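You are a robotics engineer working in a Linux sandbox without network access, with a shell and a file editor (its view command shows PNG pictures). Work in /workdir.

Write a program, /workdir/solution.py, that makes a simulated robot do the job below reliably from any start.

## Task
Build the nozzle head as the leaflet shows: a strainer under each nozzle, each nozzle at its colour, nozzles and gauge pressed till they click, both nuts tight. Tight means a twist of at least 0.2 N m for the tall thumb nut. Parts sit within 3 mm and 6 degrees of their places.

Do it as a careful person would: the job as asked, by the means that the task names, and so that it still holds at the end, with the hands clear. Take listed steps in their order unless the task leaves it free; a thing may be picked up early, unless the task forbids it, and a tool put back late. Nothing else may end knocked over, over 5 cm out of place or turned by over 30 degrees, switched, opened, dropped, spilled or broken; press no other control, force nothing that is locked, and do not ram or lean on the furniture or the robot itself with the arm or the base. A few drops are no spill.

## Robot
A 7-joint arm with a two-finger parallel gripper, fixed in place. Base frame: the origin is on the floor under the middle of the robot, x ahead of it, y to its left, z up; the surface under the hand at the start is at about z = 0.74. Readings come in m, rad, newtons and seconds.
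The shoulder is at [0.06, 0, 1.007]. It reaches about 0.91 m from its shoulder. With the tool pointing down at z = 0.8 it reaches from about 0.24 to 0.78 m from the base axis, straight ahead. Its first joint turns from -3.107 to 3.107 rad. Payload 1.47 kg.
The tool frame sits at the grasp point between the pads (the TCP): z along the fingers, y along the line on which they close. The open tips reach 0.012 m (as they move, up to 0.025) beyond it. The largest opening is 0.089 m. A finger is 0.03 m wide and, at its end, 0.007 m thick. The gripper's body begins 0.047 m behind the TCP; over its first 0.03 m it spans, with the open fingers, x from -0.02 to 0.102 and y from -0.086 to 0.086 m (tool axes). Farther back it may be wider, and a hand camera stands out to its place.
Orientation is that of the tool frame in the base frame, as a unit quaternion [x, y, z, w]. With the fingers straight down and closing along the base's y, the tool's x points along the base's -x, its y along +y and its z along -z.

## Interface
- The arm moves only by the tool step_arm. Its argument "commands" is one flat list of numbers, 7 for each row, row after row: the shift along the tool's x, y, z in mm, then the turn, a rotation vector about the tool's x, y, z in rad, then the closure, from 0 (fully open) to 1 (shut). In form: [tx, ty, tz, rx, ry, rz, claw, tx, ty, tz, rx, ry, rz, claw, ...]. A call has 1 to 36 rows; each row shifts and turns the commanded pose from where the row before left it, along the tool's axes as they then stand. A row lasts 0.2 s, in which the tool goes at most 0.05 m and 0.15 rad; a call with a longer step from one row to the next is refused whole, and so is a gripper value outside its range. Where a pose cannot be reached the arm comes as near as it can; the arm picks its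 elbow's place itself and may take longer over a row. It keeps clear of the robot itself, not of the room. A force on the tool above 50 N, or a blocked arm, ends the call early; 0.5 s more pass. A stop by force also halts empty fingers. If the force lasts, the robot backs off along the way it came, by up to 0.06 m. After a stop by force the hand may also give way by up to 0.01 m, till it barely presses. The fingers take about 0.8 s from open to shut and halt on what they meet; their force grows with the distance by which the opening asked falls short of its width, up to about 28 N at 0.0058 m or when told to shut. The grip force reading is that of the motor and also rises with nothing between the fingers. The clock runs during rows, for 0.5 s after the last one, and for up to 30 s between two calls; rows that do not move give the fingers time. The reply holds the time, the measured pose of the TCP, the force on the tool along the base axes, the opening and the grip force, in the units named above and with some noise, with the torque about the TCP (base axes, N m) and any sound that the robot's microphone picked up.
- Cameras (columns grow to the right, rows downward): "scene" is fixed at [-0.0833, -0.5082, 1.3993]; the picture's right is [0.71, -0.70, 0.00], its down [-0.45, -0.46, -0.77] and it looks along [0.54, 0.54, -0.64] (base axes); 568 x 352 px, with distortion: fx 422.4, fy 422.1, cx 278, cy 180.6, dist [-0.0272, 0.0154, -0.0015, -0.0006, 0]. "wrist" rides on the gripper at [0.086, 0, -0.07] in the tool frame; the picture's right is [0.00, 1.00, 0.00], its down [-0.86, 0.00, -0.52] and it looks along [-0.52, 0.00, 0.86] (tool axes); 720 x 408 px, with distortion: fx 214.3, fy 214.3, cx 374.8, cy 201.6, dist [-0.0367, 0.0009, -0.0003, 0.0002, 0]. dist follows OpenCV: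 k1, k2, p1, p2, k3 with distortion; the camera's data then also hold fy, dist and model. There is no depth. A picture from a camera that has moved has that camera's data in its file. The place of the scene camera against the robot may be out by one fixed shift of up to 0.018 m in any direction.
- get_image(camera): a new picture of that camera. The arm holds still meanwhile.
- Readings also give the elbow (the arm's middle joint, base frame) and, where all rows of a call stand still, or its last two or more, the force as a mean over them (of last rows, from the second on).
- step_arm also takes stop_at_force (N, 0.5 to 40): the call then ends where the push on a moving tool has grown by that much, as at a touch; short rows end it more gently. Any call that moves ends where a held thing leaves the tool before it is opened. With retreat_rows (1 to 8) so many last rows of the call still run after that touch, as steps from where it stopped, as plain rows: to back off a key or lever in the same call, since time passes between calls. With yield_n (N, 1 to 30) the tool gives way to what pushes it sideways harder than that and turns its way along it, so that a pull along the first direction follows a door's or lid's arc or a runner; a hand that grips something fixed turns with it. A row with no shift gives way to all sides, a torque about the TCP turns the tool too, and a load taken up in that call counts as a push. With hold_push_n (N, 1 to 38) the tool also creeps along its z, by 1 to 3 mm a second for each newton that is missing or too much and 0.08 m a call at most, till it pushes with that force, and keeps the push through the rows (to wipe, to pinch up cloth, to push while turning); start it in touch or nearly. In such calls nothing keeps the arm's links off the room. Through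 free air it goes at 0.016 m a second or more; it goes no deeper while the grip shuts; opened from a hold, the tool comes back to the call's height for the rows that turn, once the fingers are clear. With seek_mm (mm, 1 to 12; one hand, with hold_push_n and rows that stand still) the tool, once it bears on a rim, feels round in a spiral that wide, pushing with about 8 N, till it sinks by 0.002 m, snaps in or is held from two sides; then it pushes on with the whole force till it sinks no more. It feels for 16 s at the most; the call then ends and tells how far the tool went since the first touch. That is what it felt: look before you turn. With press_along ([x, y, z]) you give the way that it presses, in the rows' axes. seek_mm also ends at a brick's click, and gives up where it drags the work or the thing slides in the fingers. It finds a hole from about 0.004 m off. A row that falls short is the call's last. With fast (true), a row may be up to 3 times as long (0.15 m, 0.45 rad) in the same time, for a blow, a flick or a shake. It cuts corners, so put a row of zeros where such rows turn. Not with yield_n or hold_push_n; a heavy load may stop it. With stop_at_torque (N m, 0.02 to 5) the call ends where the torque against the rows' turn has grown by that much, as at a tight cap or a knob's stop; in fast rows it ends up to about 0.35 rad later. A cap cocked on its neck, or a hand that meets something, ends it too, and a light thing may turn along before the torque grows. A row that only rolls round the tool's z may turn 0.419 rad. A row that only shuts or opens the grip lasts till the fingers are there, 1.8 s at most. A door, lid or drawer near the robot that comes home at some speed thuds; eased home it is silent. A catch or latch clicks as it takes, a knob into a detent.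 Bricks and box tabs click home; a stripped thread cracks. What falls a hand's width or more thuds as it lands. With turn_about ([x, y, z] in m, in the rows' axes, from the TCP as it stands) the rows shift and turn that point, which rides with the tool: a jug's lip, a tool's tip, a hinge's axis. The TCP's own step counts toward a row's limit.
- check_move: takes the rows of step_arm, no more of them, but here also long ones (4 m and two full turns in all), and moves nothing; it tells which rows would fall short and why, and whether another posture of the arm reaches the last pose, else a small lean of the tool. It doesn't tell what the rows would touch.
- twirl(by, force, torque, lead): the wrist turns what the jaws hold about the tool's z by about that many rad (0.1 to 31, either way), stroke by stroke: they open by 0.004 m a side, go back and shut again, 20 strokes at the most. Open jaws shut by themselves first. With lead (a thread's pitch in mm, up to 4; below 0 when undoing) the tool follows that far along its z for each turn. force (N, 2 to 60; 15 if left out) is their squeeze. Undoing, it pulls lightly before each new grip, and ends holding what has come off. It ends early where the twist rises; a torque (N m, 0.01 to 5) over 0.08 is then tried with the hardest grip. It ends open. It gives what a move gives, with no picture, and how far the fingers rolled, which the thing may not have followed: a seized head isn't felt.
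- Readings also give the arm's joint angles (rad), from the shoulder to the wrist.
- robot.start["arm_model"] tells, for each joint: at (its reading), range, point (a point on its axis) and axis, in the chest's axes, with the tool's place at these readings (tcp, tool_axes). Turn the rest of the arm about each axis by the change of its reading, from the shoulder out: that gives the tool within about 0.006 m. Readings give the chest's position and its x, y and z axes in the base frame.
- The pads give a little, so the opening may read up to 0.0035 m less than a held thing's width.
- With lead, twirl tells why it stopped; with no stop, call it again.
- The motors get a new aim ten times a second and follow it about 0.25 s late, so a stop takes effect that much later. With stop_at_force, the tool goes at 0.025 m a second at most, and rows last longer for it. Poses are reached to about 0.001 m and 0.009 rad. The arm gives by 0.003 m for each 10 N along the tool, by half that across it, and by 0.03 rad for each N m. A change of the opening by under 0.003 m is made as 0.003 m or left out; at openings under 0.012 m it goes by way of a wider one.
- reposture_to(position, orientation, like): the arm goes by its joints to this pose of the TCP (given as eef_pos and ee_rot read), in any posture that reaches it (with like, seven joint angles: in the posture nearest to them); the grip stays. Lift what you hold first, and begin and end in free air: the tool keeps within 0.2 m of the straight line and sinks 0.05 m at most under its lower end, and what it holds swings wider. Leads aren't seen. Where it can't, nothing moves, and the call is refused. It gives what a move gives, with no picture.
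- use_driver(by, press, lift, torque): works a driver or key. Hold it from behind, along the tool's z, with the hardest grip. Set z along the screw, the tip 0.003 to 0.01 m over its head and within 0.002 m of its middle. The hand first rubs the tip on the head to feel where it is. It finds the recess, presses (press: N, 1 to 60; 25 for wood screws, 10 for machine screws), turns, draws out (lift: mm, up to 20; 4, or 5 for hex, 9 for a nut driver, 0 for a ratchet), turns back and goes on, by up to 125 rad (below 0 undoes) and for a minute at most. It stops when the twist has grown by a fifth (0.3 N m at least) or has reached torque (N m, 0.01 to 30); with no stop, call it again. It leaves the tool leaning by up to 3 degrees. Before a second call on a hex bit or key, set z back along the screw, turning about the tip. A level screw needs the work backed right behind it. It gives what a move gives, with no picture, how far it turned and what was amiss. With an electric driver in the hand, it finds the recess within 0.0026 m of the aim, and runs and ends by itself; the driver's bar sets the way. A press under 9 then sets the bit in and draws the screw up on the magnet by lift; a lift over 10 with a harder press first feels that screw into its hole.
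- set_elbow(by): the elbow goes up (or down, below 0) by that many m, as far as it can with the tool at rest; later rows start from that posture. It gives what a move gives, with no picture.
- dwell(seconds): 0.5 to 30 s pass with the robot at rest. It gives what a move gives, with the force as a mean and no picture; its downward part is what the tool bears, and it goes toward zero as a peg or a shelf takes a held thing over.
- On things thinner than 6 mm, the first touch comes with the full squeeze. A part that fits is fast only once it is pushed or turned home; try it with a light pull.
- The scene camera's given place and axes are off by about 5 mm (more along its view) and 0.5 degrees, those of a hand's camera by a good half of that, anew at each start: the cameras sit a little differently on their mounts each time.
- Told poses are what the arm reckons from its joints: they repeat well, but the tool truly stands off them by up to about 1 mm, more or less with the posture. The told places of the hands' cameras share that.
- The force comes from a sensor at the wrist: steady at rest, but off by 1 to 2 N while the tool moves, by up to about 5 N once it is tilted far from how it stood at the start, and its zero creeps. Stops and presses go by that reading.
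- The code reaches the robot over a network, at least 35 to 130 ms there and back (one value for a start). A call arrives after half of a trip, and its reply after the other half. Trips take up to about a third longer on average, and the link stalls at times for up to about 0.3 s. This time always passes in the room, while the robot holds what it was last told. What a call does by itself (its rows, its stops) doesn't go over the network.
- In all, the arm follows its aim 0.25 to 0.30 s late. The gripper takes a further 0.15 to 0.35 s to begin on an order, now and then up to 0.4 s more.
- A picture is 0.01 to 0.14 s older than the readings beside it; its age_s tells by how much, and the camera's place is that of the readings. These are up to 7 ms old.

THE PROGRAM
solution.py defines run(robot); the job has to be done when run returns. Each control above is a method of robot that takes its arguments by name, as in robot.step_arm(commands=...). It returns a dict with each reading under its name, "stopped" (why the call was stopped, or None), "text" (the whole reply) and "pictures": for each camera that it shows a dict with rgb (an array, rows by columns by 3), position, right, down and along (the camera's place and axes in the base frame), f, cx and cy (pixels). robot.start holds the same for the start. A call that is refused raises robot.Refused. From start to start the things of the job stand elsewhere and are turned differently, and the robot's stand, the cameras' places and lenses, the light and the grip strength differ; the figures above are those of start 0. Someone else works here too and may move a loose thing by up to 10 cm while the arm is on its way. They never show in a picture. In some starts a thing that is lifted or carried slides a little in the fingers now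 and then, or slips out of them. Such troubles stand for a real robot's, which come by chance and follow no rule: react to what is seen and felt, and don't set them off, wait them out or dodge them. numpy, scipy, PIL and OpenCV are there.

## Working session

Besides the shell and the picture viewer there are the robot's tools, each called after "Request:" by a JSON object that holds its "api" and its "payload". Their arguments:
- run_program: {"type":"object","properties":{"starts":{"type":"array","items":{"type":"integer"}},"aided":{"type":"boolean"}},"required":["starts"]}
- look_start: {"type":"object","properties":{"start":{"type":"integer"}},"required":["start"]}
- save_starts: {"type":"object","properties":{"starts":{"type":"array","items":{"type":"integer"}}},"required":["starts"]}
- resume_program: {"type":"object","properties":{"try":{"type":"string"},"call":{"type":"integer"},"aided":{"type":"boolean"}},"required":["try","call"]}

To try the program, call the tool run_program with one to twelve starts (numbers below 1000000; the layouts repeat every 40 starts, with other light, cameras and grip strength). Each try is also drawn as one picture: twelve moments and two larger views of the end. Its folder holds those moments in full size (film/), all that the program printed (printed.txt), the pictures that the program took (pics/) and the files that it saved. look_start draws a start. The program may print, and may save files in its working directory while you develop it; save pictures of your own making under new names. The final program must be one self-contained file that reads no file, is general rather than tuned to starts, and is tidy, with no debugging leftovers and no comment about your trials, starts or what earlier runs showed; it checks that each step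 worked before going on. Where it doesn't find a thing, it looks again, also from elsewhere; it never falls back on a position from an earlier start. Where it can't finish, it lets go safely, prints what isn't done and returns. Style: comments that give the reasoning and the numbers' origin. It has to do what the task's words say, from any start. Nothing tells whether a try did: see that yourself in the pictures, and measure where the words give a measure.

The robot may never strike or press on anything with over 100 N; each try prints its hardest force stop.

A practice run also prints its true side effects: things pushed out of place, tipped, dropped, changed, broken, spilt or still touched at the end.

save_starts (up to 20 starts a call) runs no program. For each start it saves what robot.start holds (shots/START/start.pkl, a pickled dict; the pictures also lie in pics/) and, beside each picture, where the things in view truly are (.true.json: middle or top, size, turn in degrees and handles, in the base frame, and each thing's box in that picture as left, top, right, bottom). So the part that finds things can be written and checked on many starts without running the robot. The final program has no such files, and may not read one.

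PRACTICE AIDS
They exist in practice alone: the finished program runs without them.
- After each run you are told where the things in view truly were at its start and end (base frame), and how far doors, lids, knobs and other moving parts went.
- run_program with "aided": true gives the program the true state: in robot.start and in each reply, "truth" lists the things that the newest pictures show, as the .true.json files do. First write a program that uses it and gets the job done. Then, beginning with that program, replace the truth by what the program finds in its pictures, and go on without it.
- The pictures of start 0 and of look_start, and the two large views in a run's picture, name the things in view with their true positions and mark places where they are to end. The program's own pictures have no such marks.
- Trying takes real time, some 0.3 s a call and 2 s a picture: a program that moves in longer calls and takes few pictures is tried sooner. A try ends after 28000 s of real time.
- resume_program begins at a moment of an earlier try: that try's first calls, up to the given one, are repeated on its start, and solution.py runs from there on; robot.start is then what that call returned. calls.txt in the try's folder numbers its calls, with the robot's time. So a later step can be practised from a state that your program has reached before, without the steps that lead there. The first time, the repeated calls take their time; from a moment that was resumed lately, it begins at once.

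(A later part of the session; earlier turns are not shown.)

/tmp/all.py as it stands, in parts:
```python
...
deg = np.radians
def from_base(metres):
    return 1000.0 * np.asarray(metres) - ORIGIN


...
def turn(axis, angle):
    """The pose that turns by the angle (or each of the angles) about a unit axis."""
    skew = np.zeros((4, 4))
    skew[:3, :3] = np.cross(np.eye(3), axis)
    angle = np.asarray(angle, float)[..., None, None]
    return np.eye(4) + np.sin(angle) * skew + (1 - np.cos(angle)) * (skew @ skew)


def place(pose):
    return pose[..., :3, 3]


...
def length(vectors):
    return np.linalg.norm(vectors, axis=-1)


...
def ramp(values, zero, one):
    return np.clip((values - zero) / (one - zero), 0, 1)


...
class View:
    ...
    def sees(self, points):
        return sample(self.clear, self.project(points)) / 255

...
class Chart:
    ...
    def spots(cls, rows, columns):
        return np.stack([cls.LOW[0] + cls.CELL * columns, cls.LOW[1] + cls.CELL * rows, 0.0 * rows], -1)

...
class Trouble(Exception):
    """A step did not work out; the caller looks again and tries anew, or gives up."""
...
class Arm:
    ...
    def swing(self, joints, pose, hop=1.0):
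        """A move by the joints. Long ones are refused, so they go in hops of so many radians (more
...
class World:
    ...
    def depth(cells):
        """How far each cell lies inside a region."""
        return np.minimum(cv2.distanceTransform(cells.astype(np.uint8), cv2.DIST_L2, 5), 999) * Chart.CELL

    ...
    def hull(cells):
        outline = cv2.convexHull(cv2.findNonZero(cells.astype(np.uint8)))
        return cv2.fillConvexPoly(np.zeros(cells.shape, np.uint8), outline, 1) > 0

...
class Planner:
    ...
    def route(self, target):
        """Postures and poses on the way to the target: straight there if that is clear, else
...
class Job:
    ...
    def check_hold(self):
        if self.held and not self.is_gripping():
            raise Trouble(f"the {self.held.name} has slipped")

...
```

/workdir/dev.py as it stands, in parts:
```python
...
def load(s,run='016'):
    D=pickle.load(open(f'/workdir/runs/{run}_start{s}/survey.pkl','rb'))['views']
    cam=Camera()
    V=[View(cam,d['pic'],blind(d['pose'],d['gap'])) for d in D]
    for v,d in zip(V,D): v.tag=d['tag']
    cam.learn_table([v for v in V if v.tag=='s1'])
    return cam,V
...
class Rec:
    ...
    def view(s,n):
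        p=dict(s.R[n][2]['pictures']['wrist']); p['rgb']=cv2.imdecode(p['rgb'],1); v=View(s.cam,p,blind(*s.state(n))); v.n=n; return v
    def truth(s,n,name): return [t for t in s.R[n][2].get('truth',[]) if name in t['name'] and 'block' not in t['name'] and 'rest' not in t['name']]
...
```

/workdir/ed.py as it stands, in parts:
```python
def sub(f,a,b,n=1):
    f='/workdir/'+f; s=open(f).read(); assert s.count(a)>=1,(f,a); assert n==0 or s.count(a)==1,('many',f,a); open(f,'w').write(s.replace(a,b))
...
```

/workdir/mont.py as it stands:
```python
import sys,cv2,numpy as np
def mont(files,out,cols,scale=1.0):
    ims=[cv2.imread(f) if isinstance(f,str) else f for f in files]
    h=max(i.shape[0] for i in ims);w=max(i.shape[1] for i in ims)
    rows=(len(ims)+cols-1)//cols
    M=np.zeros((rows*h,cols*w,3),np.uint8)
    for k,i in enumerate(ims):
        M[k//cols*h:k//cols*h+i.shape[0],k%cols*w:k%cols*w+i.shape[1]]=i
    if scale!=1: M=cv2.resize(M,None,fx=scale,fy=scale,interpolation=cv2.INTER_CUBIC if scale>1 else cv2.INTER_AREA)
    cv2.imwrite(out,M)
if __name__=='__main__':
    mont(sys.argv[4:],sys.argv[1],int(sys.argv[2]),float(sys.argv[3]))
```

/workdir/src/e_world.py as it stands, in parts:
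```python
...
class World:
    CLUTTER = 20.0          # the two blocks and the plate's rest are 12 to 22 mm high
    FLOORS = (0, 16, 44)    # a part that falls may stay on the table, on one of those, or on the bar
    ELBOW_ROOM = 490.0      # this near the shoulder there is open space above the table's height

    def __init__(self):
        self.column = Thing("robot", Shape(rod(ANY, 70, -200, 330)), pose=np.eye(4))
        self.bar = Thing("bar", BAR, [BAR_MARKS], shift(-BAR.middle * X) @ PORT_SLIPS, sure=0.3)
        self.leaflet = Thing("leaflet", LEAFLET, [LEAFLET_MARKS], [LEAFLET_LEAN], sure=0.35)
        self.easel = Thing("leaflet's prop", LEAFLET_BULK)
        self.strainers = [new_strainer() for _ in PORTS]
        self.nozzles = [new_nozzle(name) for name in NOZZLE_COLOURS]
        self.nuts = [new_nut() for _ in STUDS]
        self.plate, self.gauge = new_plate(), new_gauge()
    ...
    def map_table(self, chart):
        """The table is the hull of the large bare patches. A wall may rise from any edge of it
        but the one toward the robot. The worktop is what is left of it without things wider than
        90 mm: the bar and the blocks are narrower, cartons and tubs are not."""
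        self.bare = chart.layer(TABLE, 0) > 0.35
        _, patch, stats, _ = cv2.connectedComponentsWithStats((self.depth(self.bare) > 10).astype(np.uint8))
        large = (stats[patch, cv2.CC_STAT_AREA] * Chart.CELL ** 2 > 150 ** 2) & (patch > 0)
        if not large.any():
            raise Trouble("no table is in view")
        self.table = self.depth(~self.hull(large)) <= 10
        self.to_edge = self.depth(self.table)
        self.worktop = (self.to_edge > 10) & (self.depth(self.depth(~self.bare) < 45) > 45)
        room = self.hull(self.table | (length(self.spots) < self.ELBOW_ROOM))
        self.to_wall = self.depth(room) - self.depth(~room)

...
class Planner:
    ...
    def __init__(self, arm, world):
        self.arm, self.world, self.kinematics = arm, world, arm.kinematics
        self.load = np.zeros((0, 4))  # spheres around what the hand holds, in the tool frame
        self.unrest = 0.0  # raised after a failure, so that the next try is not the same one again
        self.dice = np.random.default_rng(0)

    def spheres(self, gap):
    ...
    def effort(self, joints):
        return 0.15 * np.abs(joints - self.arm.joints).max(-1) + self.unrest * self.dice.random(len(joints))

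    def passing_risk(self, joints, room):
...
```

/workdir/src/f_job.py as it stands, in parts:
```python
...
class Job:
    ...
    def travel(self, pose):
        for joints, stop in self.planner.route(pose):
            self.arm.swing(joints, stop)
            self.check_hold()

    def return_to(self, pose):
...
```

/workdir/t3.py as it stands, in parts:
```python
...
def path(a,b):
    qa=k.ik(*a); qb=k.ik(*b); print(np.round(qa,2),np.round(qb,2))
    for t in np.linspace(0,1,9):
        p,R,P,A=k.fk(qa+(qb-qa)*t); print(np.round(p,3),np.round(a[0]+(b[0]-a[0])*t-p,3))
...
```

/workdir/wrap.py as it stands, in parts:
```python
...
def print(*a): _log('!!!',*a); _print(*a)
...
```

```bash
cd /workdir && cat src/a_geometry.py | head -60; cat src/d_arm.py; cat chaos.py chaos2.py
```

```text
import itertools
import re
from dataclasses import dataclass, replace
from functools import cached_property

import cv2
import numpy as np
from scipy.sparse.csgraph import shortest_path
from scipy.spatial.transform import Rotation

# ----------------------------------------------------------------------------------------------
# Geometry. Lengths are in mm, in the base frame's axes, from the point of the table's plane that
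# lies under the shoulder. A pose is a 4x4 matrix, and most helpers also take stacks of them.
# ----------------------------------------------------------------------------------------------

ORIGIN = np.array([60.0, 0.0, 740.0])
X, Y, Z = np.eye(3)
deg = np.radians


def from_base(metres):
    return 1000.0 * np.asarray(metres) - ORIGIN


def wrap(angle):
    return (angle + np.pi) % (2 * np.pi) - np.pi


def shift(offset):
    offset = np.asarray(offset, float)
    pose = np.tile(np.eye(4), offset.shape[:-1] + (1, 1))
    pose[..., :3, 3] = offset
    return pose


def turn(axis, angle):
    """The pose that turns by the angle (or each of the angles) about a unit axis."""
    skew = np.zeros((4, 4))
    skew[:3, :3] = np.cross(np.eye(3), axis)
    angle = np.asarray(angle, float)[..., None, None]
    return np.eye(4) + np.sin(angle) * skew + (1 - np.cos(angle)) * (skew @ skew)


def place(pose):
    return pose[..., :3, 3]


def heading(vector):
    return np.arctan2(vector[..., 1], vector[..., 0])


def is_upright(pose):
    """Whether the pose's z axis is vertical, either way up."""
    return abs(pose[2, 2]) > 0.999


def carry(pose, points):
    """Points given in a pose's own frame, as seen from outside."""
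    return points @ np.swapaxes(pose[..., :3, :3], -1, -2) + pose[..., None, :3, 3]


# ----------------------------------------------------------------------------------------------
# The arm
# ----------------------------------------------------------------------------------------------

FULL_GAP = 88.8
CAMERA = np.array([86.0, 0.0, -70.0])


class Trouble(Exception):
    """A step did not work out; the caller looks again and tries anew, or gives up."""


class Missing(Exception):
    """The job cannot be finished."""


def tip_reach(gap):
    """How far the fingertips stand beyond the TCP; they swing on links (read off the hand camera)."""
    return np.interp(gap, [0, 13, 26, 44, 62, 88.8], [24.6, 25.2, 25.1, 23.7, 20.2, 12.3])


def hand_spheres(gap):
    """The hand as rows of x, y, z and radius in the tool frame: the data sheet's sizes, and the
    camera, its stalk and the box opposite as the scene camera shows them."""
    tip, pad = tip_reach(gap), gap / 2
    spheres = [(92, 0, -81, 21), (60, 0, -110, 12), (-45, 0, -112, 22), (-45, 0, -140, 22),
               (0, 0, -135, 42), (0, 0, -180, 45), (0, 0, -220, 48)]
    for side in (1, -1):
        spheres += [(x, side * (pad + y), tip, 0) for x in (-15, 15) for y in (0, 7)]
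        spheres += [(x, side * (pad + 3.5), tip - z, 3.5) for x in (-11.5, -4, 4, 11.5) for z in (3.5, 12)]
        spheres += [(x, side * (pad + 5.5), tip - z, 5.5) for x in (-9.5, 0, 9.5) for z in (23, 33)]
        spheres += [(x, side * (pad + 9), tip - 46, 9) for x in (-7, 7)]
        spheres += [(0, side * (pad + 17), tip - 63, 15), (0, side * (45 + pad / 2), -64, 18),
                    (0, side * 12, -68, 22), (0, side * 35, -68, 22), (0, side * 18, -100, 33)]
    return np.array(spheres, float)


def thing_spheres(shape, pose):
    """Spheres along a thing's longest side that roughly cover it."""
    size = shape.high - shape.low
    radius = np.sort(size)[1] / 2
    along = np.linspace(-1, 1, int(size.max() / radius) + 1) * (size.max() / 2 - 0.7 * radius)
    centres = shape.middle + np.outer(along, np.eye(3)[size.argmax()])
    return np.c_[carry(pose, centres), np.full(len(along), 1.1 * radius)]


class Kinematics:
    """The arm's model from robot.start, for stacks of postures."""

    def __init__(self, start):
        model, chest = start["arm_model"], np.array(start["chest axes"]).T
        base = np.array(start["chest position"])
        self.zero = np.array(model["at"])
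        self.limits = np.array(model["range"])
        self.points = from_base(np.array(model["point"]) @ chest.T + base)
        self.axes = np.array(model["axis"]) @ chest.T
        self.axes /= length(self.axes)[:, None]
        self.tool = shift(from_base(chest @ model["tcp"] + base))
        self.tool[:3, :3] = Rotation.from_matrix(chest @ np.array(model["tool_axes"]).T).as_matrix()

    def forward(self, joints):
        """The tool's poses, and a point on each joint's axis with that axis."""
        link, points, axes = np.tile(np.eye(4), (len(joints), 1, 1)), [], []
        for point, axis, angle in zip(self.points, self.axes, (joints - self.zero).T):
            points.append(link[:, :3, :3] @ point + place(link))
            axes.append(link[:, :3, :3] @ axis)
            link = link @ shift(point) @ turn(axis, angle) @ shift(-point)
        return link @ self.tool, np.stack(points, 1), np.stack(axes, 1)

    def solve(self, poses):
        """Postures for the poses, and which of them are sound. The elbow stays straight up (third
        joint at 0), except that it swings aside where the wrist cannot roll far enough."""
        bearing = heading(place(poses))
        roll = wrap(bearing - heading(poses[:, :3, 1]) - np.pi / 2)
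        swing = -1.1 * np.sign(roll) * ramp(np.abs(roll), 2.7, np.pi)
        joints = np.tile([0.0, 0.3, 0.0, 1.9, 0.0, 1.0, 0.0], (len(poses), 1))
        joints[:, 0], joints[:, 2], joints[:, 6] = bearing - 0.8 * swing, swing, roll + 0.5 * swing
        lever = 300.0  # mm of miss that count as much as one radian
        for _ in range(25):
            tool, points, axes = self.forward(joints)
            twist = Rotation.from_matrix(poses[:, :3, :3] @ np.swapaxes(tool[:, :3, :3], 1, 2)).as_rotvec()
            miss = np.hstack([(place(poses) - place(tool)) / lever, twist])
            if length(miss).max() < 1e-4:
                break
            rates = np.concatenate([np.cross(axes, place(tool)[:, None] - points) / lever, axes], 2)
            rates[:, 2] = 0
            normal = np.swapaxes(rates, 1, 2) @ rates + 1e-3 * np.eye(6)
            step = (rates @ np.linalg.solve(normal, miss[..., None]))[..., 0]
            joints += step / np.maximum(1, np.abs(step).max(1, keepdims=True) / 0.4)
        joints[:, 6] = wrap(joints[:, 6])
        # Near a stop of the roll, a stretched elbow or a straight wrist, the arm swings its elbow
        # about on its own, so such postures are left out.
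        low, high = self.limits.T + [[0.03], [-0.03]]
        low[[3, 4, 5, 6]], high[[4, 6]] = (0.55, -1.9, 0.25, -2.8), (1.9, 2.8)
        return joints, (length(miss) < 1e-3) & ((joints > low) & (joints < high)).all(1)


class Arm:
    """The robot's controls in this file's units. Rows are relative to the commanded pose, which
    is therefore tracked as `aim`, beside the measured `pose`."""

    def __init__(self, robot):
        self.robot = robot
        self.kinematics = Kinematics(robot.start)
        self.closure, self.snapped = 0.0, False
        self.read(robot.start)
        self.aim = self.pose

    def read(self, reply):
        self.pose = shift(from_base(reply["eef_pos"]))
        self.pose[:3, :3] = Rotation.from_quat(reply["ee_rot"]).as_matrix()
        self.joints = np.array(reply["joint angles"])
        self.gap = 1000.0 * reply["finger_gap"]
        self.snapped |= bool(re.search(r"heard:.*(snap|click)", reply["text"]))
        return reply

    def call(self, control, **arguments):
        try:
            return self.read(getattr(self.robot, control)(**arguments))
        except self.robot.Refused as refusal:
            raise Trouble(f"the arm refused a move ({refusal})") from None

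    def rows(self, moves, **options):
        commands = [float(value) for move in moves for value in (*move, self.closure)]
        reply = self.call("step_arm", commands=commands, **options)
        self.aim = shift(place(self.pose) - place(self.aim)) @ self.aim
        return reply

    def slide(self, offset, yaw=0.0, touch=None, step=15.0):
        """A straight move, with a turn about the vertical. With touch (N) it ends on contact.
        Says whether it was cut short."""
        count = int(np.clip(np.ceil(max(length(offset) / step, abs(yaw) / 0.1)), 1, 36))
        shares = np.linspace(0, 1, count + 1)
        poses = shift(np.outer(shares, offset)) @ nudge(place(self.aim), 0, 0, yaw * shares) @ self.aim
        steps = inverse(poses[:-1]) @ poses[1:]
        moves = np.hstack([place(steps), Rotation.from_matrix(steps[:, :3, :3]).as_rotvec()])
        self.aim = poses[-1]
        return bool(self.rows(moves, **({"stop_at_force": touch} if touch else {}))["stopped"])

    def slide_to(self, pose, **options):
        """Goes by the measured pose, which takes out the arm's standing error."""
        yaw = wrap(heading(pose[:3, 1]) - heading(self.pose[:3, 1]))
        return self.slide(place(pose) - place(self.pose), yaw, **options)

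    def push_down(self, force, seconds, **options):
        down = self.aim[:3, :3].T @ -Z
        return self.rows([np.zeros(6)] * int(5 * seconds), hold_push_n=force,
                         press_along=down.tolist(), **options)

    def open_to(self, gap):
        closure = float(np.clip(1 - gap / FULL_GAP, 0, 1))
        if abs(closure - self.closure) > 0.01:
            self.closure = closure
            self.rows([np.zeros(6)])

    def twirl(self, **options):
        reply = self.call("twirl", **options)
        self.aim, self.closure = self.pose, float(np.clip(1 - self.gap / FULL_GAP, 0, 1))
        return reply

    def swing(self, joints, pose, hop=1.0):
        """A move by the joints. Long ones are refused, so they go in hops of so many radians (more
        for the roll), and in shorter ones after a refusal."""
        hops = int(np.ceil((np.abs(joints - self.joints) / [1, 1, 1, 1, 1, 1, 1.7]).max() / hop + 1e-6))
        postures = np.linspace(self.joints, joints, hops + 1)[1:]
        for posture, target in zip(postures, [*self.kinematics.forward(postures)[0][:-1], pose]):
            try:
                reply = self.call("reposture_to", position=((place(target) + ORIGIN) / 1000).tolist(),
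                                  orientation=Rotation.from_matrix(target[:3, :3]).as_quat().tolist(),
                                  like=posture.tolist())
            except Trouble:
                if hop < 0.3:
                    raise
                return self.swing(joints, pose, hop / 2)
            self.aim = target
            if reply["stopped"] or length(place(self.pose) - place(target)) > 4:
                self.aim = self.pose
                raise Trouble(reply["stopped"] or "a move fell short")


# ---- dev: drops on purpose, to practise the recoveries ----
_CH={'n':0,'done':set(),'rng':None}
_travel=Job.travel
def _chaos(job,pose):
    part=job.held
    if _CH['rng'] is None: _CH['rng']=np.random.default_rng(int(abs(job.world.column.pose[0,0]*1e5*job.arm.kinematics.zero[6]))+int(_tm.time())%1000)
    rng=_CH['rng']
    if part and _CH.get('on') and id(part) not in _CH['done'] and _CH['n']<3 and rng.random()<{'plate':.7,'nut':.3,'gauge':.4,'nozzle':.06,'strainer':.15}[part.name.split()[-1]]:
        _CH['done'].add(id(part)); _CH['n']+=1
        stops=job.planner.route(pose)
        for j,s in stops[:-1]: job.arm.swing(j,s)
        f=min(1,rng.uniform(.15,1.15)); j=job.arm.joints+f*(stops[-1][0]-job.arm.joints)
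        job.arm.swing(j,job.arm.kinematics.forward(j[None])[0][0])
        _log('DROP',part.name,'f %.2f'%f,place(job.arm.pose).round(0))
        job.arm.open_to(part.width+8); job.arm.open_to(0); job.check_hold()
    _travel(job,pose)
Job.travel=_chaos

# ---- dev: first lays some parts against the leaflet or the bar ----
def _mess(job):
    w,pl=job.world,job.planner; rng=np.random.default_rng(int(_tm.time()*1000)%100000)
    for k,part in enumerate((w.strainers[rng.integers(4)],w.nozzles[rng.integers(4)],w.nuts[0])):
        if k==2 and rng.random()<.5: continue
        try:
            job.find(part)
            if is_upright(part.pose):
                t=np.arccos(part.rests[1][2,2])
                plan=pl.cheapest(pl.picks(part,[t,-t],0.0),lambda plan,tilt:pl.parking(part,plan,resting(part.shape,tilt)))[1]
                if plan is None: continue
                job.take(part,plan); job.set_down(plan.goal); job.find(part)
            if is_upright(part.pose): continue
            wall='L' if rng.random()<.6 else 'B'
            F=w.leaflet.pose@inverse(LEAFLET_LEAN) if wall=='L' else w.bar.pose@(HALF_TURN if rng.random()<.5 else np.eye(4))@shift(-36*Y)
            def parking(part,plan,rest):
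                e=part.shape.extent(rest[1,:3][None])[0]
                goals=np.array([F@shift([x,-(e*(.8 if wall=='L' else 1)+1.5),0])@turn(Z,a)@rest for x in rng.uniform(-110,110,4) for a in (0,np.pi)])
                price=pl.prices(goals@plan.grip,hand_spheres(plan.width+20),part,rise=HOVER,room=4.)[0]+99*(w.distance(place(goals),w.bar,w.leaflet,w.easel,part)<50)
                return price.min(),goals[price.argmin()]
            pl.parking=parking
            try: plan=pl.plan_pinch(part)[1]
            finally: del pl.parking
            if plan is None: continue
            _log('MESS',part.name,wall,place(plan.goal).round(0))
            job.take(part,plan); job.set_down(plan.goal)
        except Trouble as t:
            _log('mess trouble',t); job.recover()
_survey=Job.survey
def _survey2(job):
    _survey(job); _mess(job); _CH['on']=1; return True
Job.survey=_survey2
```

```bash
cd /workdir && cat t72.py; cat t74.py; cat t34.py; ls runs | tr '\n' ' ' | cut -c1-2500; grep -n "50 N\|force\|!!!" runs/027_start13/log.txt | cut -c1-200 | head -30
```

```text
from dev import *
import sys
ims=[]
for run in sys.argv[1:]:
    r,w,ch=survey(run); im=ortho(ch); w.take_stock(ch); w.map_clutter()
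    pickle.dump((w,im),open(f'/tmp/w_{run}.pkl','wb'))
    for m,c in ((w.bare,(0,0,255)),(w.worktop,(0,255,0)),(w.table,(255,0,0))):
        cv2.drawContours(im,cv2.findContours(m.astype(np.uint8),cv2.RETR_LIST,cv2.CHAIN_APPROX_NONE)[0],-1,c,1)
    ims.append(im[40:])
cv2.imwrite('/tmp/a.png',np.hstack(ims))
from dev import *
ims=[]
for run,c in (('027_start29',[477,370,6]),('027_start37',[434,124,6]),('027_start30',[287,478,6]),('027_start13',[528,69,6])):
    r=Rec(run); c=np.array(c,float)
    ps=[n for n in r.pics if any(length(from_base(t['centre'])-c)<3 for t in r.truth(n,'strainer'))]
    t=[t for t in r.truth(ps[-1],'strainer') if length(from_base(t['centre'])-c)<3][0]; s=new_strainer(); P=tpose(t,s.shape)
    ps=sorted(ps,key=lambda n:length(place(r.state(n)[0])-c))[:14:2]; row=[]
    for n in ps:
        v=r.view(n); im=crop(v,c,32,3); cv2.putText(im,'%.2f'%settle(s,P,[v])[0],(2,16),0,.6,(0,0,255),2); row.append(im)
    ims.append(np.hstack(row+[0*row[0]]*(7-len(row))))
cv2.imwrite('/tmp/a.png',np.vstack(ims))
from dev import *
import sys
for run in sys.argv[1:]:
    t0=time.time(); r,w,ch=survey(run); w.take_stock(ch); w.map_clutter()
    out=[]; dep=w.depth(w.worktop); mind=999
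    for p in w.parts:
        c=[t for t in r.T if p.name in t['name'] and 'block' not in t['name'] and 'rest' not in t['name']]
        for t in c: mind=min(mind,sample(dep,Chart.cells(from_base(t['centre'])[None,None]))[0,0])
        if p.pose is None: out.append(p.name+' NONE'); continue
        t=min(c,key=lambda t:length(from_base(t['centre'])-p.middle)); e=length(from_base(t['centre'])-p.middle)
        tilt=np.degrees(np.arccos(np.clip(p.pose[2,2],-1,1)))
        if e>4 or abs(tilt-t['tilt'])>10: out.append('%s e%.0f t%.0f/%.0f %s'%(p.name,e,tilt,t['tilt'],p.middle.round()))
    l=[t for t in r.T if t['name']=='leaflet']
    print(run,'%.0fs'%(time.time()-t0),'leaf %.2f'%r.lsc,l and (place(w.leaflet.pose)-place(tpose(l[0]))).round(0),'worktop margin %.0f'%mind,out,flush=True)
003_start3 004_start0 005_start0 006_start0 007_start0 008_start0 009_start0 010_start0 011_start0 012_start0 013_start0 014_start0 015_start0 016_start1 016_start17 016_start19 016_start20 016_start26 016_start28 016_start35 016_start36 016_start39 016_start6 017_start41 018_start0 019_start11 020_start11 021_start11 022_start1 022_start2 022_start20 022_start26 022_start27 022_start3 022_start33 022_start35 022_start39 022_start4 022_start5 022_start7 023_start20 023_start26 023_start27 023_start35 023_start39 023_start66 023_start68 023_start79 024_start11 024_start20 024_start26 024_start27 024_start28 024_start3 024_start33 024_start35 024_start36 024_start39 024_start5 024_start7 025_start5 025_start7 026_start10 026_start12 026_start13 026_start14 026_start15 026_start16 026_start18 026_start21 026_start22 026_start23 026_start8 026_start9 027_start10 027_start13 027_start16 027_start24 027_start25 027_start29 027_start30 027_start31 027_start32 027_start34 027_start37 027_start38 
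33:[107   186s]     step_arm {'stop_at_force': 3} | row 7:  [] z 31.8 gap 27.7 F [0. 0. 1.]
46:[148   249s]     step_arm {'stop_at_force': 3} | row 6:  [] z 31.5 gap 26.1 F [-0.  0. -1.]
86:[239   439s]     step_arm {'stop_at_force': 3} | row 8:  [] z 86.3 gap 11.7 F [ 0.  0. -0.]
114:[284   509s]     step_arm {'stop_at_force': 3} | row 12:  [] z 76.5 gap 12.1 F [0. 0. 0.]
155:[373   697s]     reposture_to {} | the force on the tool passed its limit at 50 N (the readings are from after the stop) [] z 100.0 gap 23.8 F [ 0. -1.  2.]
156:[373   697s] !!! Trying again: the force on the tool passed its limit at 50 N (the readings are from after the stop); the commanded pose is now the measured one.
159:[375   700s]     reposture_to {} | the force on the tool passed its limit at 50 N (the readings are from after the stop) [] z 100.0 gap 24.2 F [-0.  0.  2.]
160:[375   700s] !!! Trying again: the force on the tool passed its limit at 50 N (the readings are from after the stop); the commanded pose is now the measured one.
163:[377   703s] !!! Trying again: a move fell short.
166:[379   706s]     reposture_to {} | the force on the tool passed its limit at 50 N (the readings are from after the stop) [] z 100.2 gap 24.2 F [-1. -1.  1.]
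167:[379   706s] !!! Trying again: the force on the tool passed its limit at 50 N (the readings are from after the stop); the commanded pose is now the measured one.
170:[381   709s] !!! Trying again: a move fell short.
182:[390   728s] !!! Trying again: the strainer cannot be reached.
191:[395   737s] !!! Trying again: the strainer cannot be reached.
241:[525  1041s] !!! Giving up: the strainer is nowhere to be seen.
243:[527  1046s] !!! Not fitted: strainer, red nozzle, green nozzle, blue nozzle, yellow nozzle, keeper plate, thumb nut, thumb nut, gauge.
```

```bash
cd /workdir && export OMP_NUM_THREADS=1 OPENBLAS_NUM_THREADS=1; sed -n 116,175p runs/027_start13/log.txt | cut -c1-190; timeout 500 python t72.py 027_start13 027_start10 027_start38
```

```text
[284   509s]   after seek above 0.2
[284   509s]   let go
[287   512s]   follow bar 0.53 moved [0.2 0.2 0. ] at [492. 133.  36.] tilt 0 err [-1.3 -0.5  0.5] ttilt 0 dyaw -0.0
[287   512s] height_on_seat strainer 18.0 0 [0.78, 0.73, 0.2, -0.33]
[287   512s] ===== strainer 54.0
[291   517s] recognise strainer f0 0.33 at [528.  70.   6.] tilt 90 err [-0.2  0.9 -0.2] ttilt 90 dyaw -91.9
[291   517s] recognise strainer f16 0.05 at [540.  66.  22.] tilt 90 err [11.6 -2.7 15.6] ttilt 90 dyaw -96.3
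[291   517s] recognise strainer f44 0.04 at [517.  85.  48.] tilt 90 err [-10.9  15.8  41.6] ttilt 90 dyaw 2.9
[291   517s] sightings strainer [(0.33, 449, 340, 13), (0.32, 459, 325, 21), (0.28, 499, -330, 21), (0.27, 446, -20, 6), (0.27, 469, 305, 6), (0.26, 801, -352, 21), (0.25, 440, 231, 6)]
[296   534s] recognise strainer f0 0.14 at [449. 339.   6.] tilt 90 err [-56.  134.9 -41.2] ttilt 0 dyaw 7.7
[296   534s] recognise strainer f16 0.03 at [455. 342.  15.] tilt 90 err [-49.6 137.6 -32.4] ttilt 0 dyaw -94.2
[300   539s] recognise strainer f0 0.13 at [450. 337.   6.] tilt 90 err [-55.4 133.1 -41.2] ttilt 0 dyaw 11.4
[300   539s] recognise strainer f16 0.03 at [454. 339.  22.] tilt 0 err [-51.1 134.8 -25.2] ttilt 0
[306   550s] recognise strainer f0 0.03 at [ 513. -326.    6.] tilt 90 err [-1.510e+01 -3.951e+02 -2.000e-01] ttilt 90 dyaw -20.1
[306   550s] sightings strainer [(0.35, 472, 182, 21), (0.21, 458, 332, 20)]
[311   572s] recognise strainer f0 0.16 at [469. 169.   6.] tilt 90 err [-30.5   1.5 -41.2] ttilt 0 dyaw -28.7
[311   572s] recognise strainer f16 0.06 at [471. 183.  27.] tilt 90 err [-28.1  15.  -20. ] ttilt 0 dyaw -33.9
[311   572s] recognise strainer f44 0.16 at [483. 161.  48.] tilt 90 err [-16.  -7.   1.] ttilt 0 dyaw -43.7
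[311   572s] sightings strainer [(0.43, 494, -6, 52), (0.4, 515, 176, 48), (0.28, 493, 28, 46), (0.25, 502, 123, 50), (0.23, 507, 158, 53), (0.22, 501, 95, 54), (0.21, 482, 145, 52)]
[315   592s] recognise strainer f0 0.15 at [493. -13.   6.] tilt 90 err [-34.6 -81.6  -0.2] ttilt 90 dyaw 11.6
[315   592s] recognise strainer f16 0.04 at [493. -14.  16.] tilt 90 err [-34.6 -83.4   9.6] ttilt 90 dyaw -92.8
[315   592s] recognise strainer f44 0.07 at [484. -12.  48.] tilt 90 err [-44.5 -81.1  42.3] ttilt 90 dyaw 175.7
[319   599s] recognise strainer f0 0.15 at [514. 182.   6.] tilt 90 err [ 15.1  14.1 -41.2] ttilt 0 dyaw 3.6
[319   599s] recognise strainer f16 0.15 at [508. 173.  29.] tilt 90 err [  9.3   5.3 -18. ] ttilt 0 dyaw -28.3
[319   599s] recognise strainer f44 0.21 at [512. 182.  43.] tilt 90 err [12.5 14.4 -4.5] ttilt 0 dyaw -28.6
[356   637s] sightings keeper plate [(0.52, 446, -198, 16), (0.28, 440, -234, 16), (0.24, 453, -163, 16)]
[356   637s] sightings red nozzle [(0.71, 353, 483, 11)]
[356   637s] sightings green nozzle [(0.64, 460, 234, 11)]
[356   637s] sightings blue nozzle [(0.72, 231, 121, 11)]
[356   637s] sightings yellow nozzle [(0.72, 328, 396, 11), (0.53, 583, 191, 11), (0.44, 265, -16, 11)]
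[356   637s] sightings thumb nut [(0.77, 259, -12, 13), (0.67, 580, 200, 13)]
[356   637s] sightings gauge [(0.48, 358, -90, 20), (0.28, 793, -402, 20), (0.26, 813, -152, 20), (0.22, 796, -157, 28), (0.21, 813, -178, 20)]
[356   637s] sightings strainer [(0.34, 528, 69, 6), (0.26, 805, -323, 21), (0.22, 817, -286, 21), (0.2, 802, -371, 21)]
[356   637s] sightings strainer [(0.34, 528, 69, 6), (0.26, 805, -323, 21), (0.25, 846, -146, 21), (0.22, 817, -286, 21), (0.22, 802, -345, 21), (0.2, 802, -371, 21)]
[363   675s] recognise strainer f0 0.27 at [529.  69.   6.] tilt 90 err [ 1.   0.3 -0.2] ttilt 90 dyaw 81.6
[363   675s] recognise strainer f16 0.07 at [523.  72.  15.] tilt 90 err [-4.8  2.9  8.6] ttilt 90 dyaw -62.5
[363   675s] recognise strainer f44 -0.03 at [522.  65.  51.] tilt 90 err [-6.3 -4.  44.6] ttilt 90 dyaw 15.7
[370   689s] recognise strainer f0 0.15 at [ 800. -327.    6.] tilt 90 err [ 2.717e+02 -3.964e+02 -2.000e-01] ttilt 90 dyaw -166.7
[370   689s] recognise strainer f16 0.20 at [ 801. -335.   22.] tilt 90 err [ 273.4 -403.8   15.8] ttilt 90 dyaw -81.0
[373   697s]     reposture_to {} | the force on the tool passed its limit at 50 N (the readings are from after the stop) [] z 100.0 gap 23.8 F [ 0. -1.  2.]
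[373   697s] !!! Trying again: the force on the tool passed its limit at 50 N (the readings are from after the stop); the commanded pose is now the measured one.
[373   697s] recover
[374   699s] ===== strainer 54.0
[375   700s]     reposture_to {} | the force on the tool passed its limit at 50 N (the readings are from after the stop) [] z 100.0 gap 24.2 F [-0.  0.  2.]
[375   700s] !!! Trying again: the force on the tool passed its limit at 50 N (the readings are from after the stop); the commanded pose is now the measured one.
[375   700s] recover
[376   702s] ===== strainer 54.0
[377   703s] !!! Trying again: a move fell short.
[377   703s] recover
[378   705s] ===== strainer 54.0
[379   706s]     reposture_to {} | the force on the tool passed its limit at 50 N (the readings are from after the stop) [] z 100.2 gap 24.2 F [-1. -1.  1.]
[379   706s] !!! Trying again: the force on the tool passed its limit at 50 N (the readings are from after the stop); the commanded pose is now the measured one.
[379   706s] recover
[380   708s] ===== strainer 54.0
[381   709s] !!! Trying again: a move fell short.
[381   709s] recover
[382   711s] ===== strainer 54.0
[386   714s] recognise strainer f0 0.01 at [ 845. -148.    6.] tilt 90 err [ 3.169e+02 -2.170e+02 -2.000e-01] ttilt 90 dyaw -169.0
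[386   714s] recognise strainer f16 -0.09 at [ 850. -160.   25.] tilt 90 err [ 322.2 -229.    19. ] ttilt 90 dyaw -25.4
[386   714s] sightings strainer [(0.37, 822, -43, 6), (0.33, 800, -370, 6)]
```

View /tmp/a.png

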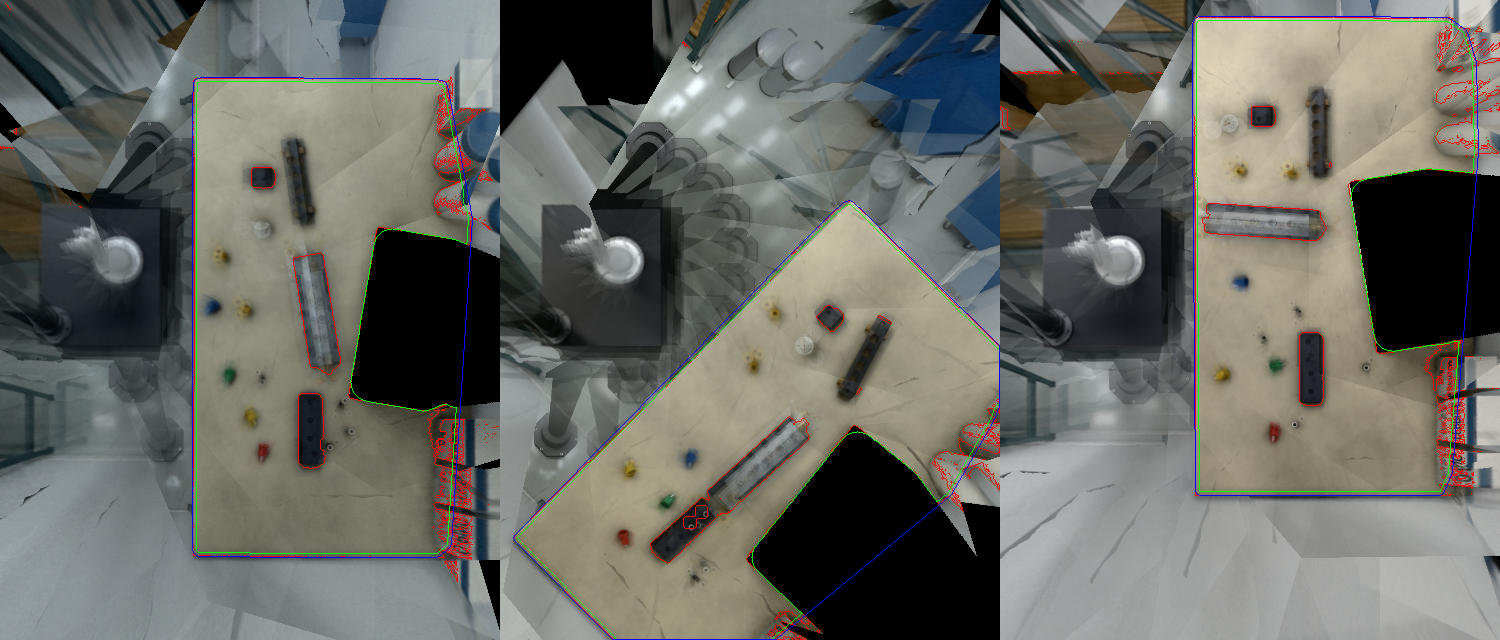

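```bash
cd /workdir && export OMP_NUM_THREADS=1 OPENBLAS_NUM_THREADS=1; cat ed.py; cp -r src src_v5; python - <<'EOF'
from ed import *
sub(E,'''    ELBOW_ROOM = 490.0      # this near the shoulder there is open space above the table's height
''','''    ELBOW_ROOM = 490.0      # this near the shoulder there is open space above the table's height
    DEPTH = 550.0           # farther behind the table's front edge stand tall stores, as pale as it is
''')
sub(E,'''        self.table = self.depth(~self.hull(large)) <= 10
''','''        self.table = self.depth(~self.hull(large)) <= 10
        ways = turn(Z, deg(np.arange(0, 360, 0.5)))[:, :3, 0]
        fronts = (self.spots[self.table & (self.depth(self.table) < 4)] @ ways.T).min(0)
        self.table &= self.spots @ ways[fronts.argmax()] < fronts.max() + self.DEPTH
''')
sub(E,'''        self.dice = np.random.default_rng(0)
''','''        self.shunned = []  # postures on the way to which the arm was stopped
        self.dice = np.random.default_rng(0)
''')
sub(E,'''        return 0.15 * np.abs(joints - self.arm.joints).max(-1) + self.unrest * self.dice.random(len(joints))
''','''        dread = sum(20 * ramp(np.abs(joints - posture).max(-1), 0.6, 0.2) for posture in self.shunned)
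        return 0.15 * np.abs(joints - self.arm.joints).max(-1) + self.unrest * self.dice.random(len(joints)) + dread
''')
sub(D,'''        for the roll), and in shorter ones after a refusal."""''','''        for the roll), and in shorter ones after a refusal. Says whether the hand got there."""''')
sub(D,'''                self.aim = self.pose
                raise Trouble(reply["stopped"] or "a move fell short")
''','''                self.aim = self.pose
                return False
        return True
''')
sub(F,'''        for joints, stop in self.planner.route(pose):
            self.arm.swing(joints, stop)
            self.check_hold()
''','''        route = self.planner.route(pose)
        for joints, stop in route:
            arrived = self.arm.swing(joints, stop)
            self.check_hold()
            if not arrived:
                self.planner.shunned.append(route[-1][0])
                raise Trouble("the arm was stopped on its way")
''')
EOF
cat t16.py; timeout 550 python t72.py 027_start13 027_start10 027_start38
```

```text
def sub(f,a,b,n=1):
    f='/workdir/'+f; s=open(f).read(); assert s.count(a)>=1,(f,a); assert n==0 or s.count(a)==1,('many',f,a); open(f,'w').write(s.replace(a,b))
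A,B,C,D,E,F=('src/a_geometry.py','src/b_things.py','src/c_vision.py','src/d_arm.py','src/e_world.py','src/f_job.py')
from dev import *
import sys
class FakeRobot: pass
def setup(s):
    r=FakeRobot(); r.start=pickle.load(open(f'shots/{s}/start.pkl','rb')); arm=Arm(r); w=World(); T=T0[s]
    pool=list(w.parts); clutter=np.ones(w.table.shape,np.uint8)
    for t in T:
        n=t['name']
        if n=='manifold bar': w.bar.pose=tpose(t)
        elif n=='leaflet': w.leaflet.pose=w.easel.pose=tpose(t)
        elif 'block' in n or 'rest' in n:
            P=shift(from_base(t['centre']))@turn(Z,deg(t['yaw'])); h=np.array(t['size'])*500
            cv2.fillConvexPoly(clutter,cv2.convexHull(Chart.cells(carry(P,np.array(list(itertools.product((1,-1),repeat=3)))*h)).astype(np.int32)),0)
        else:
            for p in pool:
                if p.name in n:
                    t=dict(t); t['tilt']={98:97}.get(t['tilt'],t['tilt']); P=tpose(t,p.shape); 
                    z=p.shape.lowest(P); z=min((0,8,12),key=lambda k:abs(k-z)); p.pose=shift((z-p.shape.lowest(P))*Z)@P; pool.remove(p); break
    w.bare=clutter>0; w.map_clutter(); w.assign_seats(list(NOZZLE_COLOURS))
    return arm,w,Planner(arm,w)
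def lean(P): return int(round(np.degrees(np.arctan2(P[2,0],-P[2,2]))))
if __name__=='__main__':
  for s in map(int,sys.argv[1:]):
    arm,w,pl=setup(s); out=[]; t0=time.time()
    for part in w.parts:
        if part.pose is None: continue
        o=part.name[:2]
        if w.easel.pose is not None and w.footprints([w.easel],10)[tuple(Chart.cells(part.middle).round().astype(int)[::-1])]: o+=' EASEL!'
        for k in range(4):
            c,p=pl.plan_fitting(part)
            c2,p2=pl.plan_staging(part) if c>5 else (np.inf,None)
            if c<=c2+3 and p: o+=f' F{c:.1f}({lean(p.pick)})'+'!'*int(c>7); break
            if p2 is None: o+=' NONE!!'; break
            t=np.degrees(np.arccos(np.clip(p2.goal[2,2],-1,1))); o+=f' S{c2:.1f}({lean(p2.pick)},{lean(p2.goal@p2.grip)},t{t:.0f})'+'!'*int(c2>9)
            part.pose=(p2.goal if p2.goal[2,0]<0 else p2.goal@turn(Z,np.pi)) if t>40 else shift(place(p2.goal)*[1,1,0])@part.rests[0]
        if part in w.nuts and p:
            part.pose=w.bar.pose@part.seat; T=pl.twirling(part)[None]; J,ok=arm.kinematics.solve(T[:1]); J=np.repeat(J,27,0); J[:,6]+=np.linspace(0,5.2,27)
            C,R=pl.body(J,hand_spheres(40)); gap=(w.distance(C,part)-R).min()
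            if gap<6 or abs(J[0,6]+2.4)>.3: o+=' sweep%.0f j%.1f!'%(gap,J[0,6])
        part.fitted=True; w.move(w.bar,w.bar.pose); out.append(o)
    print(s,f'{time.time()-t0:.0f}s',' | '.join(out if len(sys.argv)<4 else [o for o in out if '!' in o]),flush=True)
```

View /tmp/a.png

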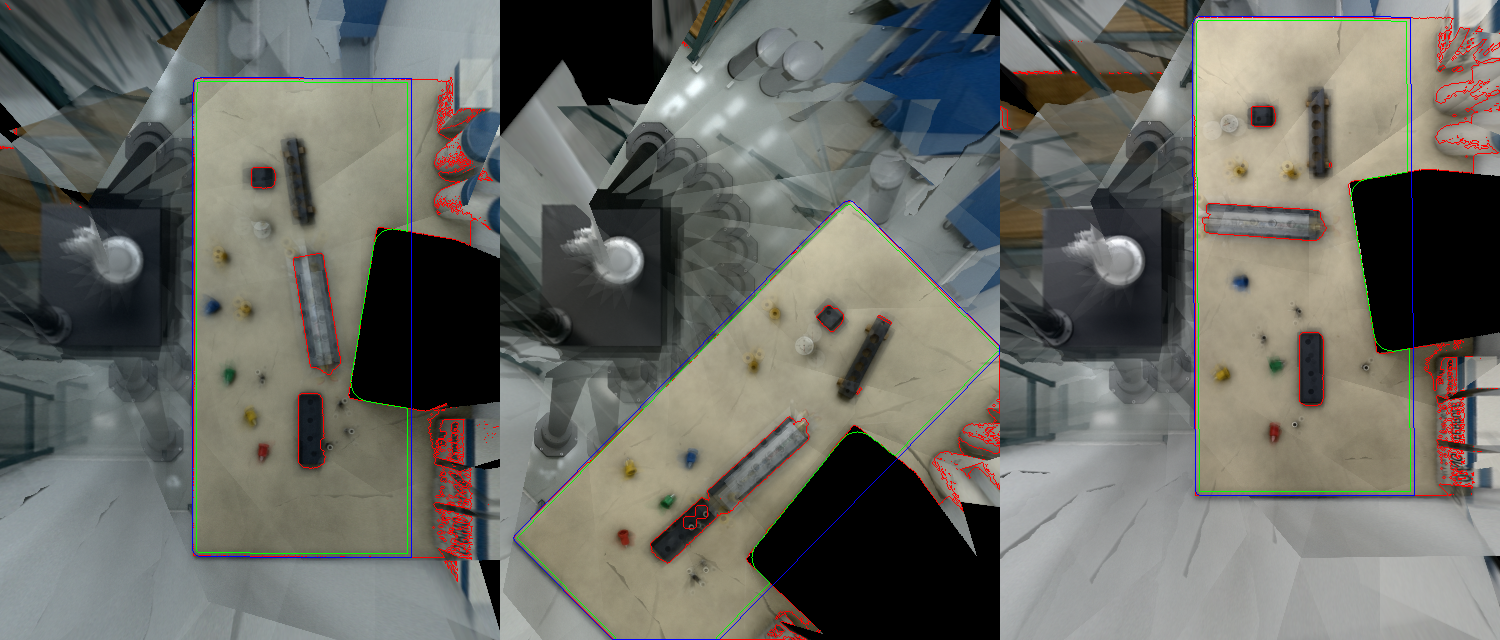

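```bash
cd /workdir && export OMP_NUM_THREADS=1 OPENBLAS_NUM_THREADS=1; cat > t75.py <<'EOF'
# collect close view pairs of lying strainers
from dev import *
import sys,os
out=[]
for d in sorted(glob.glob('runs/02[2-7]_start*')):
    if not os.path.exists(d+'/rec.pkl'): continue
    R=[r for r in pickle.load(open(d+'/rec.pkl','rb')) if not isinstance(r[2],str)]
    found={}
    for n,r in enumerate(R):
        if r[0]=='get_image':
            for t in r[2].get('truth',[]):
                if 'strainer' in t['name'] and 'block' not in t['name'] and 60<t['tilt']<120 and t['centre'][2]<0.75:
                    found.setdefault(tuple(np.round(from_base(t['centre'])/3)),[]).append((n,t))
    if not found: continue
    r=Rec(d[5:])
    for key,l in found.items():
        t=l[0][1]; c=from_base(t['centre'])
        ns=[n for n,_ in l if length(from_base(r.R[n][2]['pictures']['wrist']['position'])-c)<420]
        vs=[r.view(n) for n in ns]; vs=[v for v in vs if v.sees(c[None])[0]>.9]
        vs=sorted(vs,key=lambda v:length(place(v.pose)-c))[:12]
        bar=[b for n in ns for b in r.truth(n,'manifold')]
        if vs:
            out.append(dict(run=d[5:],t=t,c=c,views=vs,bar=bar[-1] if bar else None))
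            print(d,c.round(),t['yaw'],len(vs),[int(length(place(v.pose)-c)) for v in vs],flush=True)
import copyreg
pickle.dump([{**o,'views':[v.__dict__|{'camera':v.camera.__dict__} for v in o['views']]} for o in out],open('lying.pkl','wb'))
EOF
timeout 570 python t75.py
```

```text
runs/025_start5 [471. 301.   6.] 93.0 4 [152, 162, 164, 226]
runs/026_start12 [ 60. 571.   6.] -155.0 3 [156, 173, 174]
runs/026_start13 [433. 204.   6.] 99.0 5 [158, 168, 171, 243, 285]
runs/026_start13 [610.  63.   6.] 21.0 12 [170, 171, 171, 171, 171, 171, 171, 171, 171, 172, 172, 172]
runs/026_start21 [350. 415.   6.] 20.0 5 [163, 164, 171, 180, 209]
runs/026_start22 [558. -90.   6.] -88.0 7 [162, 165, 165, 215, 269, 311, 379]
runs/026_start22 [570. -86.   6.] 127.0 10 [147, 155, 165, 165, 213, 245, 266, 318, 364, 387]
runs/026_start23 [348. 150.   6.] 163.0 7 [172, 172, 187, 208, 218, 272, 275]
runs/026_start8 [483. 309.   6.] 157.0 7 [177, 178, 188, 192, 224, 233, 357]
runs/026_start8 [476. 255.   6.] 38.0 5 [166, 176, 177, 179, 198]
runs/026_start9 [340. 160.   6.] 58.0 5 [156, 163, 167, 167, 191]
runs/027_start13 [421. 269.   6.] 179.0 3 [169, 169, 173]
runs/027_start13 [528.  69.   6.] 171.0 12 [170, 171, 172, 180, 196, 201, 205, 207, 210, 210, 211, 216]
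runs/027_start25 [341. 451.   6.] 32.0 3 [169, 170, 171]
runs/027_start25 [449. 185.   6.] 163.0 10 [158, 168, 196, 212, 216, 230, 233, 266, 297, 314]
runs/027_start25 [379. 210.   6.] -92.0 3 [151, 168, 169]
runs/027_start25 [454. 264.   6.] -19.0 10 [158, 167, 168, 169, 188, 213, 232, 232, 251, 324]
runs/027_start29 [300. 489.   6.] -119.0 3 [171, 172, 174]
runs/027_start29 [477. 370.   6.] 34.0 12 [168, 176, 195, 200, 202, 204, 204, 208, 218, 219, 221, 222]
runs/027_start29 [176. 379.   6.] -141.0 11 [160, 171, 172, 192, 210, 230, 284, 290, 290, 305, 322]
runs/027_start30 [119. 429.   6.] 59.0 3 [173, 174, 175]
runs/027_start30 [287. 478.   6.] 35.0 12 [172, 172, 172, 173, 186, 186, 188, 189, 194, 194, 195, 195]
runs/027_start30 [151. 470.   6.] -27.0 5 [161, 162, 172, 172, 184]
runs/027_start31 [284. 495.   6.] 59.0 3 [170, 174, 175]
runs/027_start31 [525.  24.   6.] -172.0 7 [178, 219, 220, 334, 344, 344, 358]
runs/027_start31 [ 520. -230.    6.] 1.0 3 [162, 174, 174]
runs/027_start31 [442.  98.   6.] -46.0 5 [171, 173, 174, 218, 291]
runs/027_start31 [ 521. -229.    6.] -60.0 3 [163, 174, 176]
runs/027_start32 [299. 469.   6.] -150.0 3 [172, 172, 404]
runs/027_start32 [257. 407.   6.] -121.0 12 [120, 148, 173, 177, 185, 197, 198, 204, 206, 206, 207, 207]
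runs/027_start32 [241. 508.   6.] 29.0 3 [160, 176, 178]
runs/027_start32 [258. 490.   6.] -180.0 3 [161, 170, 172]
runs/027_start32 [253. 425.   6.] -19.0 5 [154, 171, 172, 178, 186]
runs/027_start34 [361. 451.   6.] 60.0 3 [155, 166, 168]
runs/027_start34 [344. 374.   6.] -161.0 12 [162, 176, 182, 191, 200, 200, 200, 213, 213, 223, 224, 230]
runs/027_start34 [287. 483.   6.] -79.0 5 [155, 164, 167, 167, 188]
runs/027_start37 [541. 131.   6.] 30.0 3 [166, 168, 173]
runs/027_start37 [434. 124.   6.] 67.0 12 [161, 167, 169, 173, 174, 176, 178, 178, 179, 180, 180, 181]
runs/027_start37 [408. 421.   6.] 65.0 5 [166, 166, 166, 182, 185]
runs/027_start37 [444. 204.   6.] -62.0 3 [155, 169, 175]
runs/027_start38 [540. 112.   6.] -180.0 3 [168, 170, 172]
runs/027_start38 [586. 111.   6.] -10.0 8 [158, 169, 169, 170, 223, 353, 355, 401]
```

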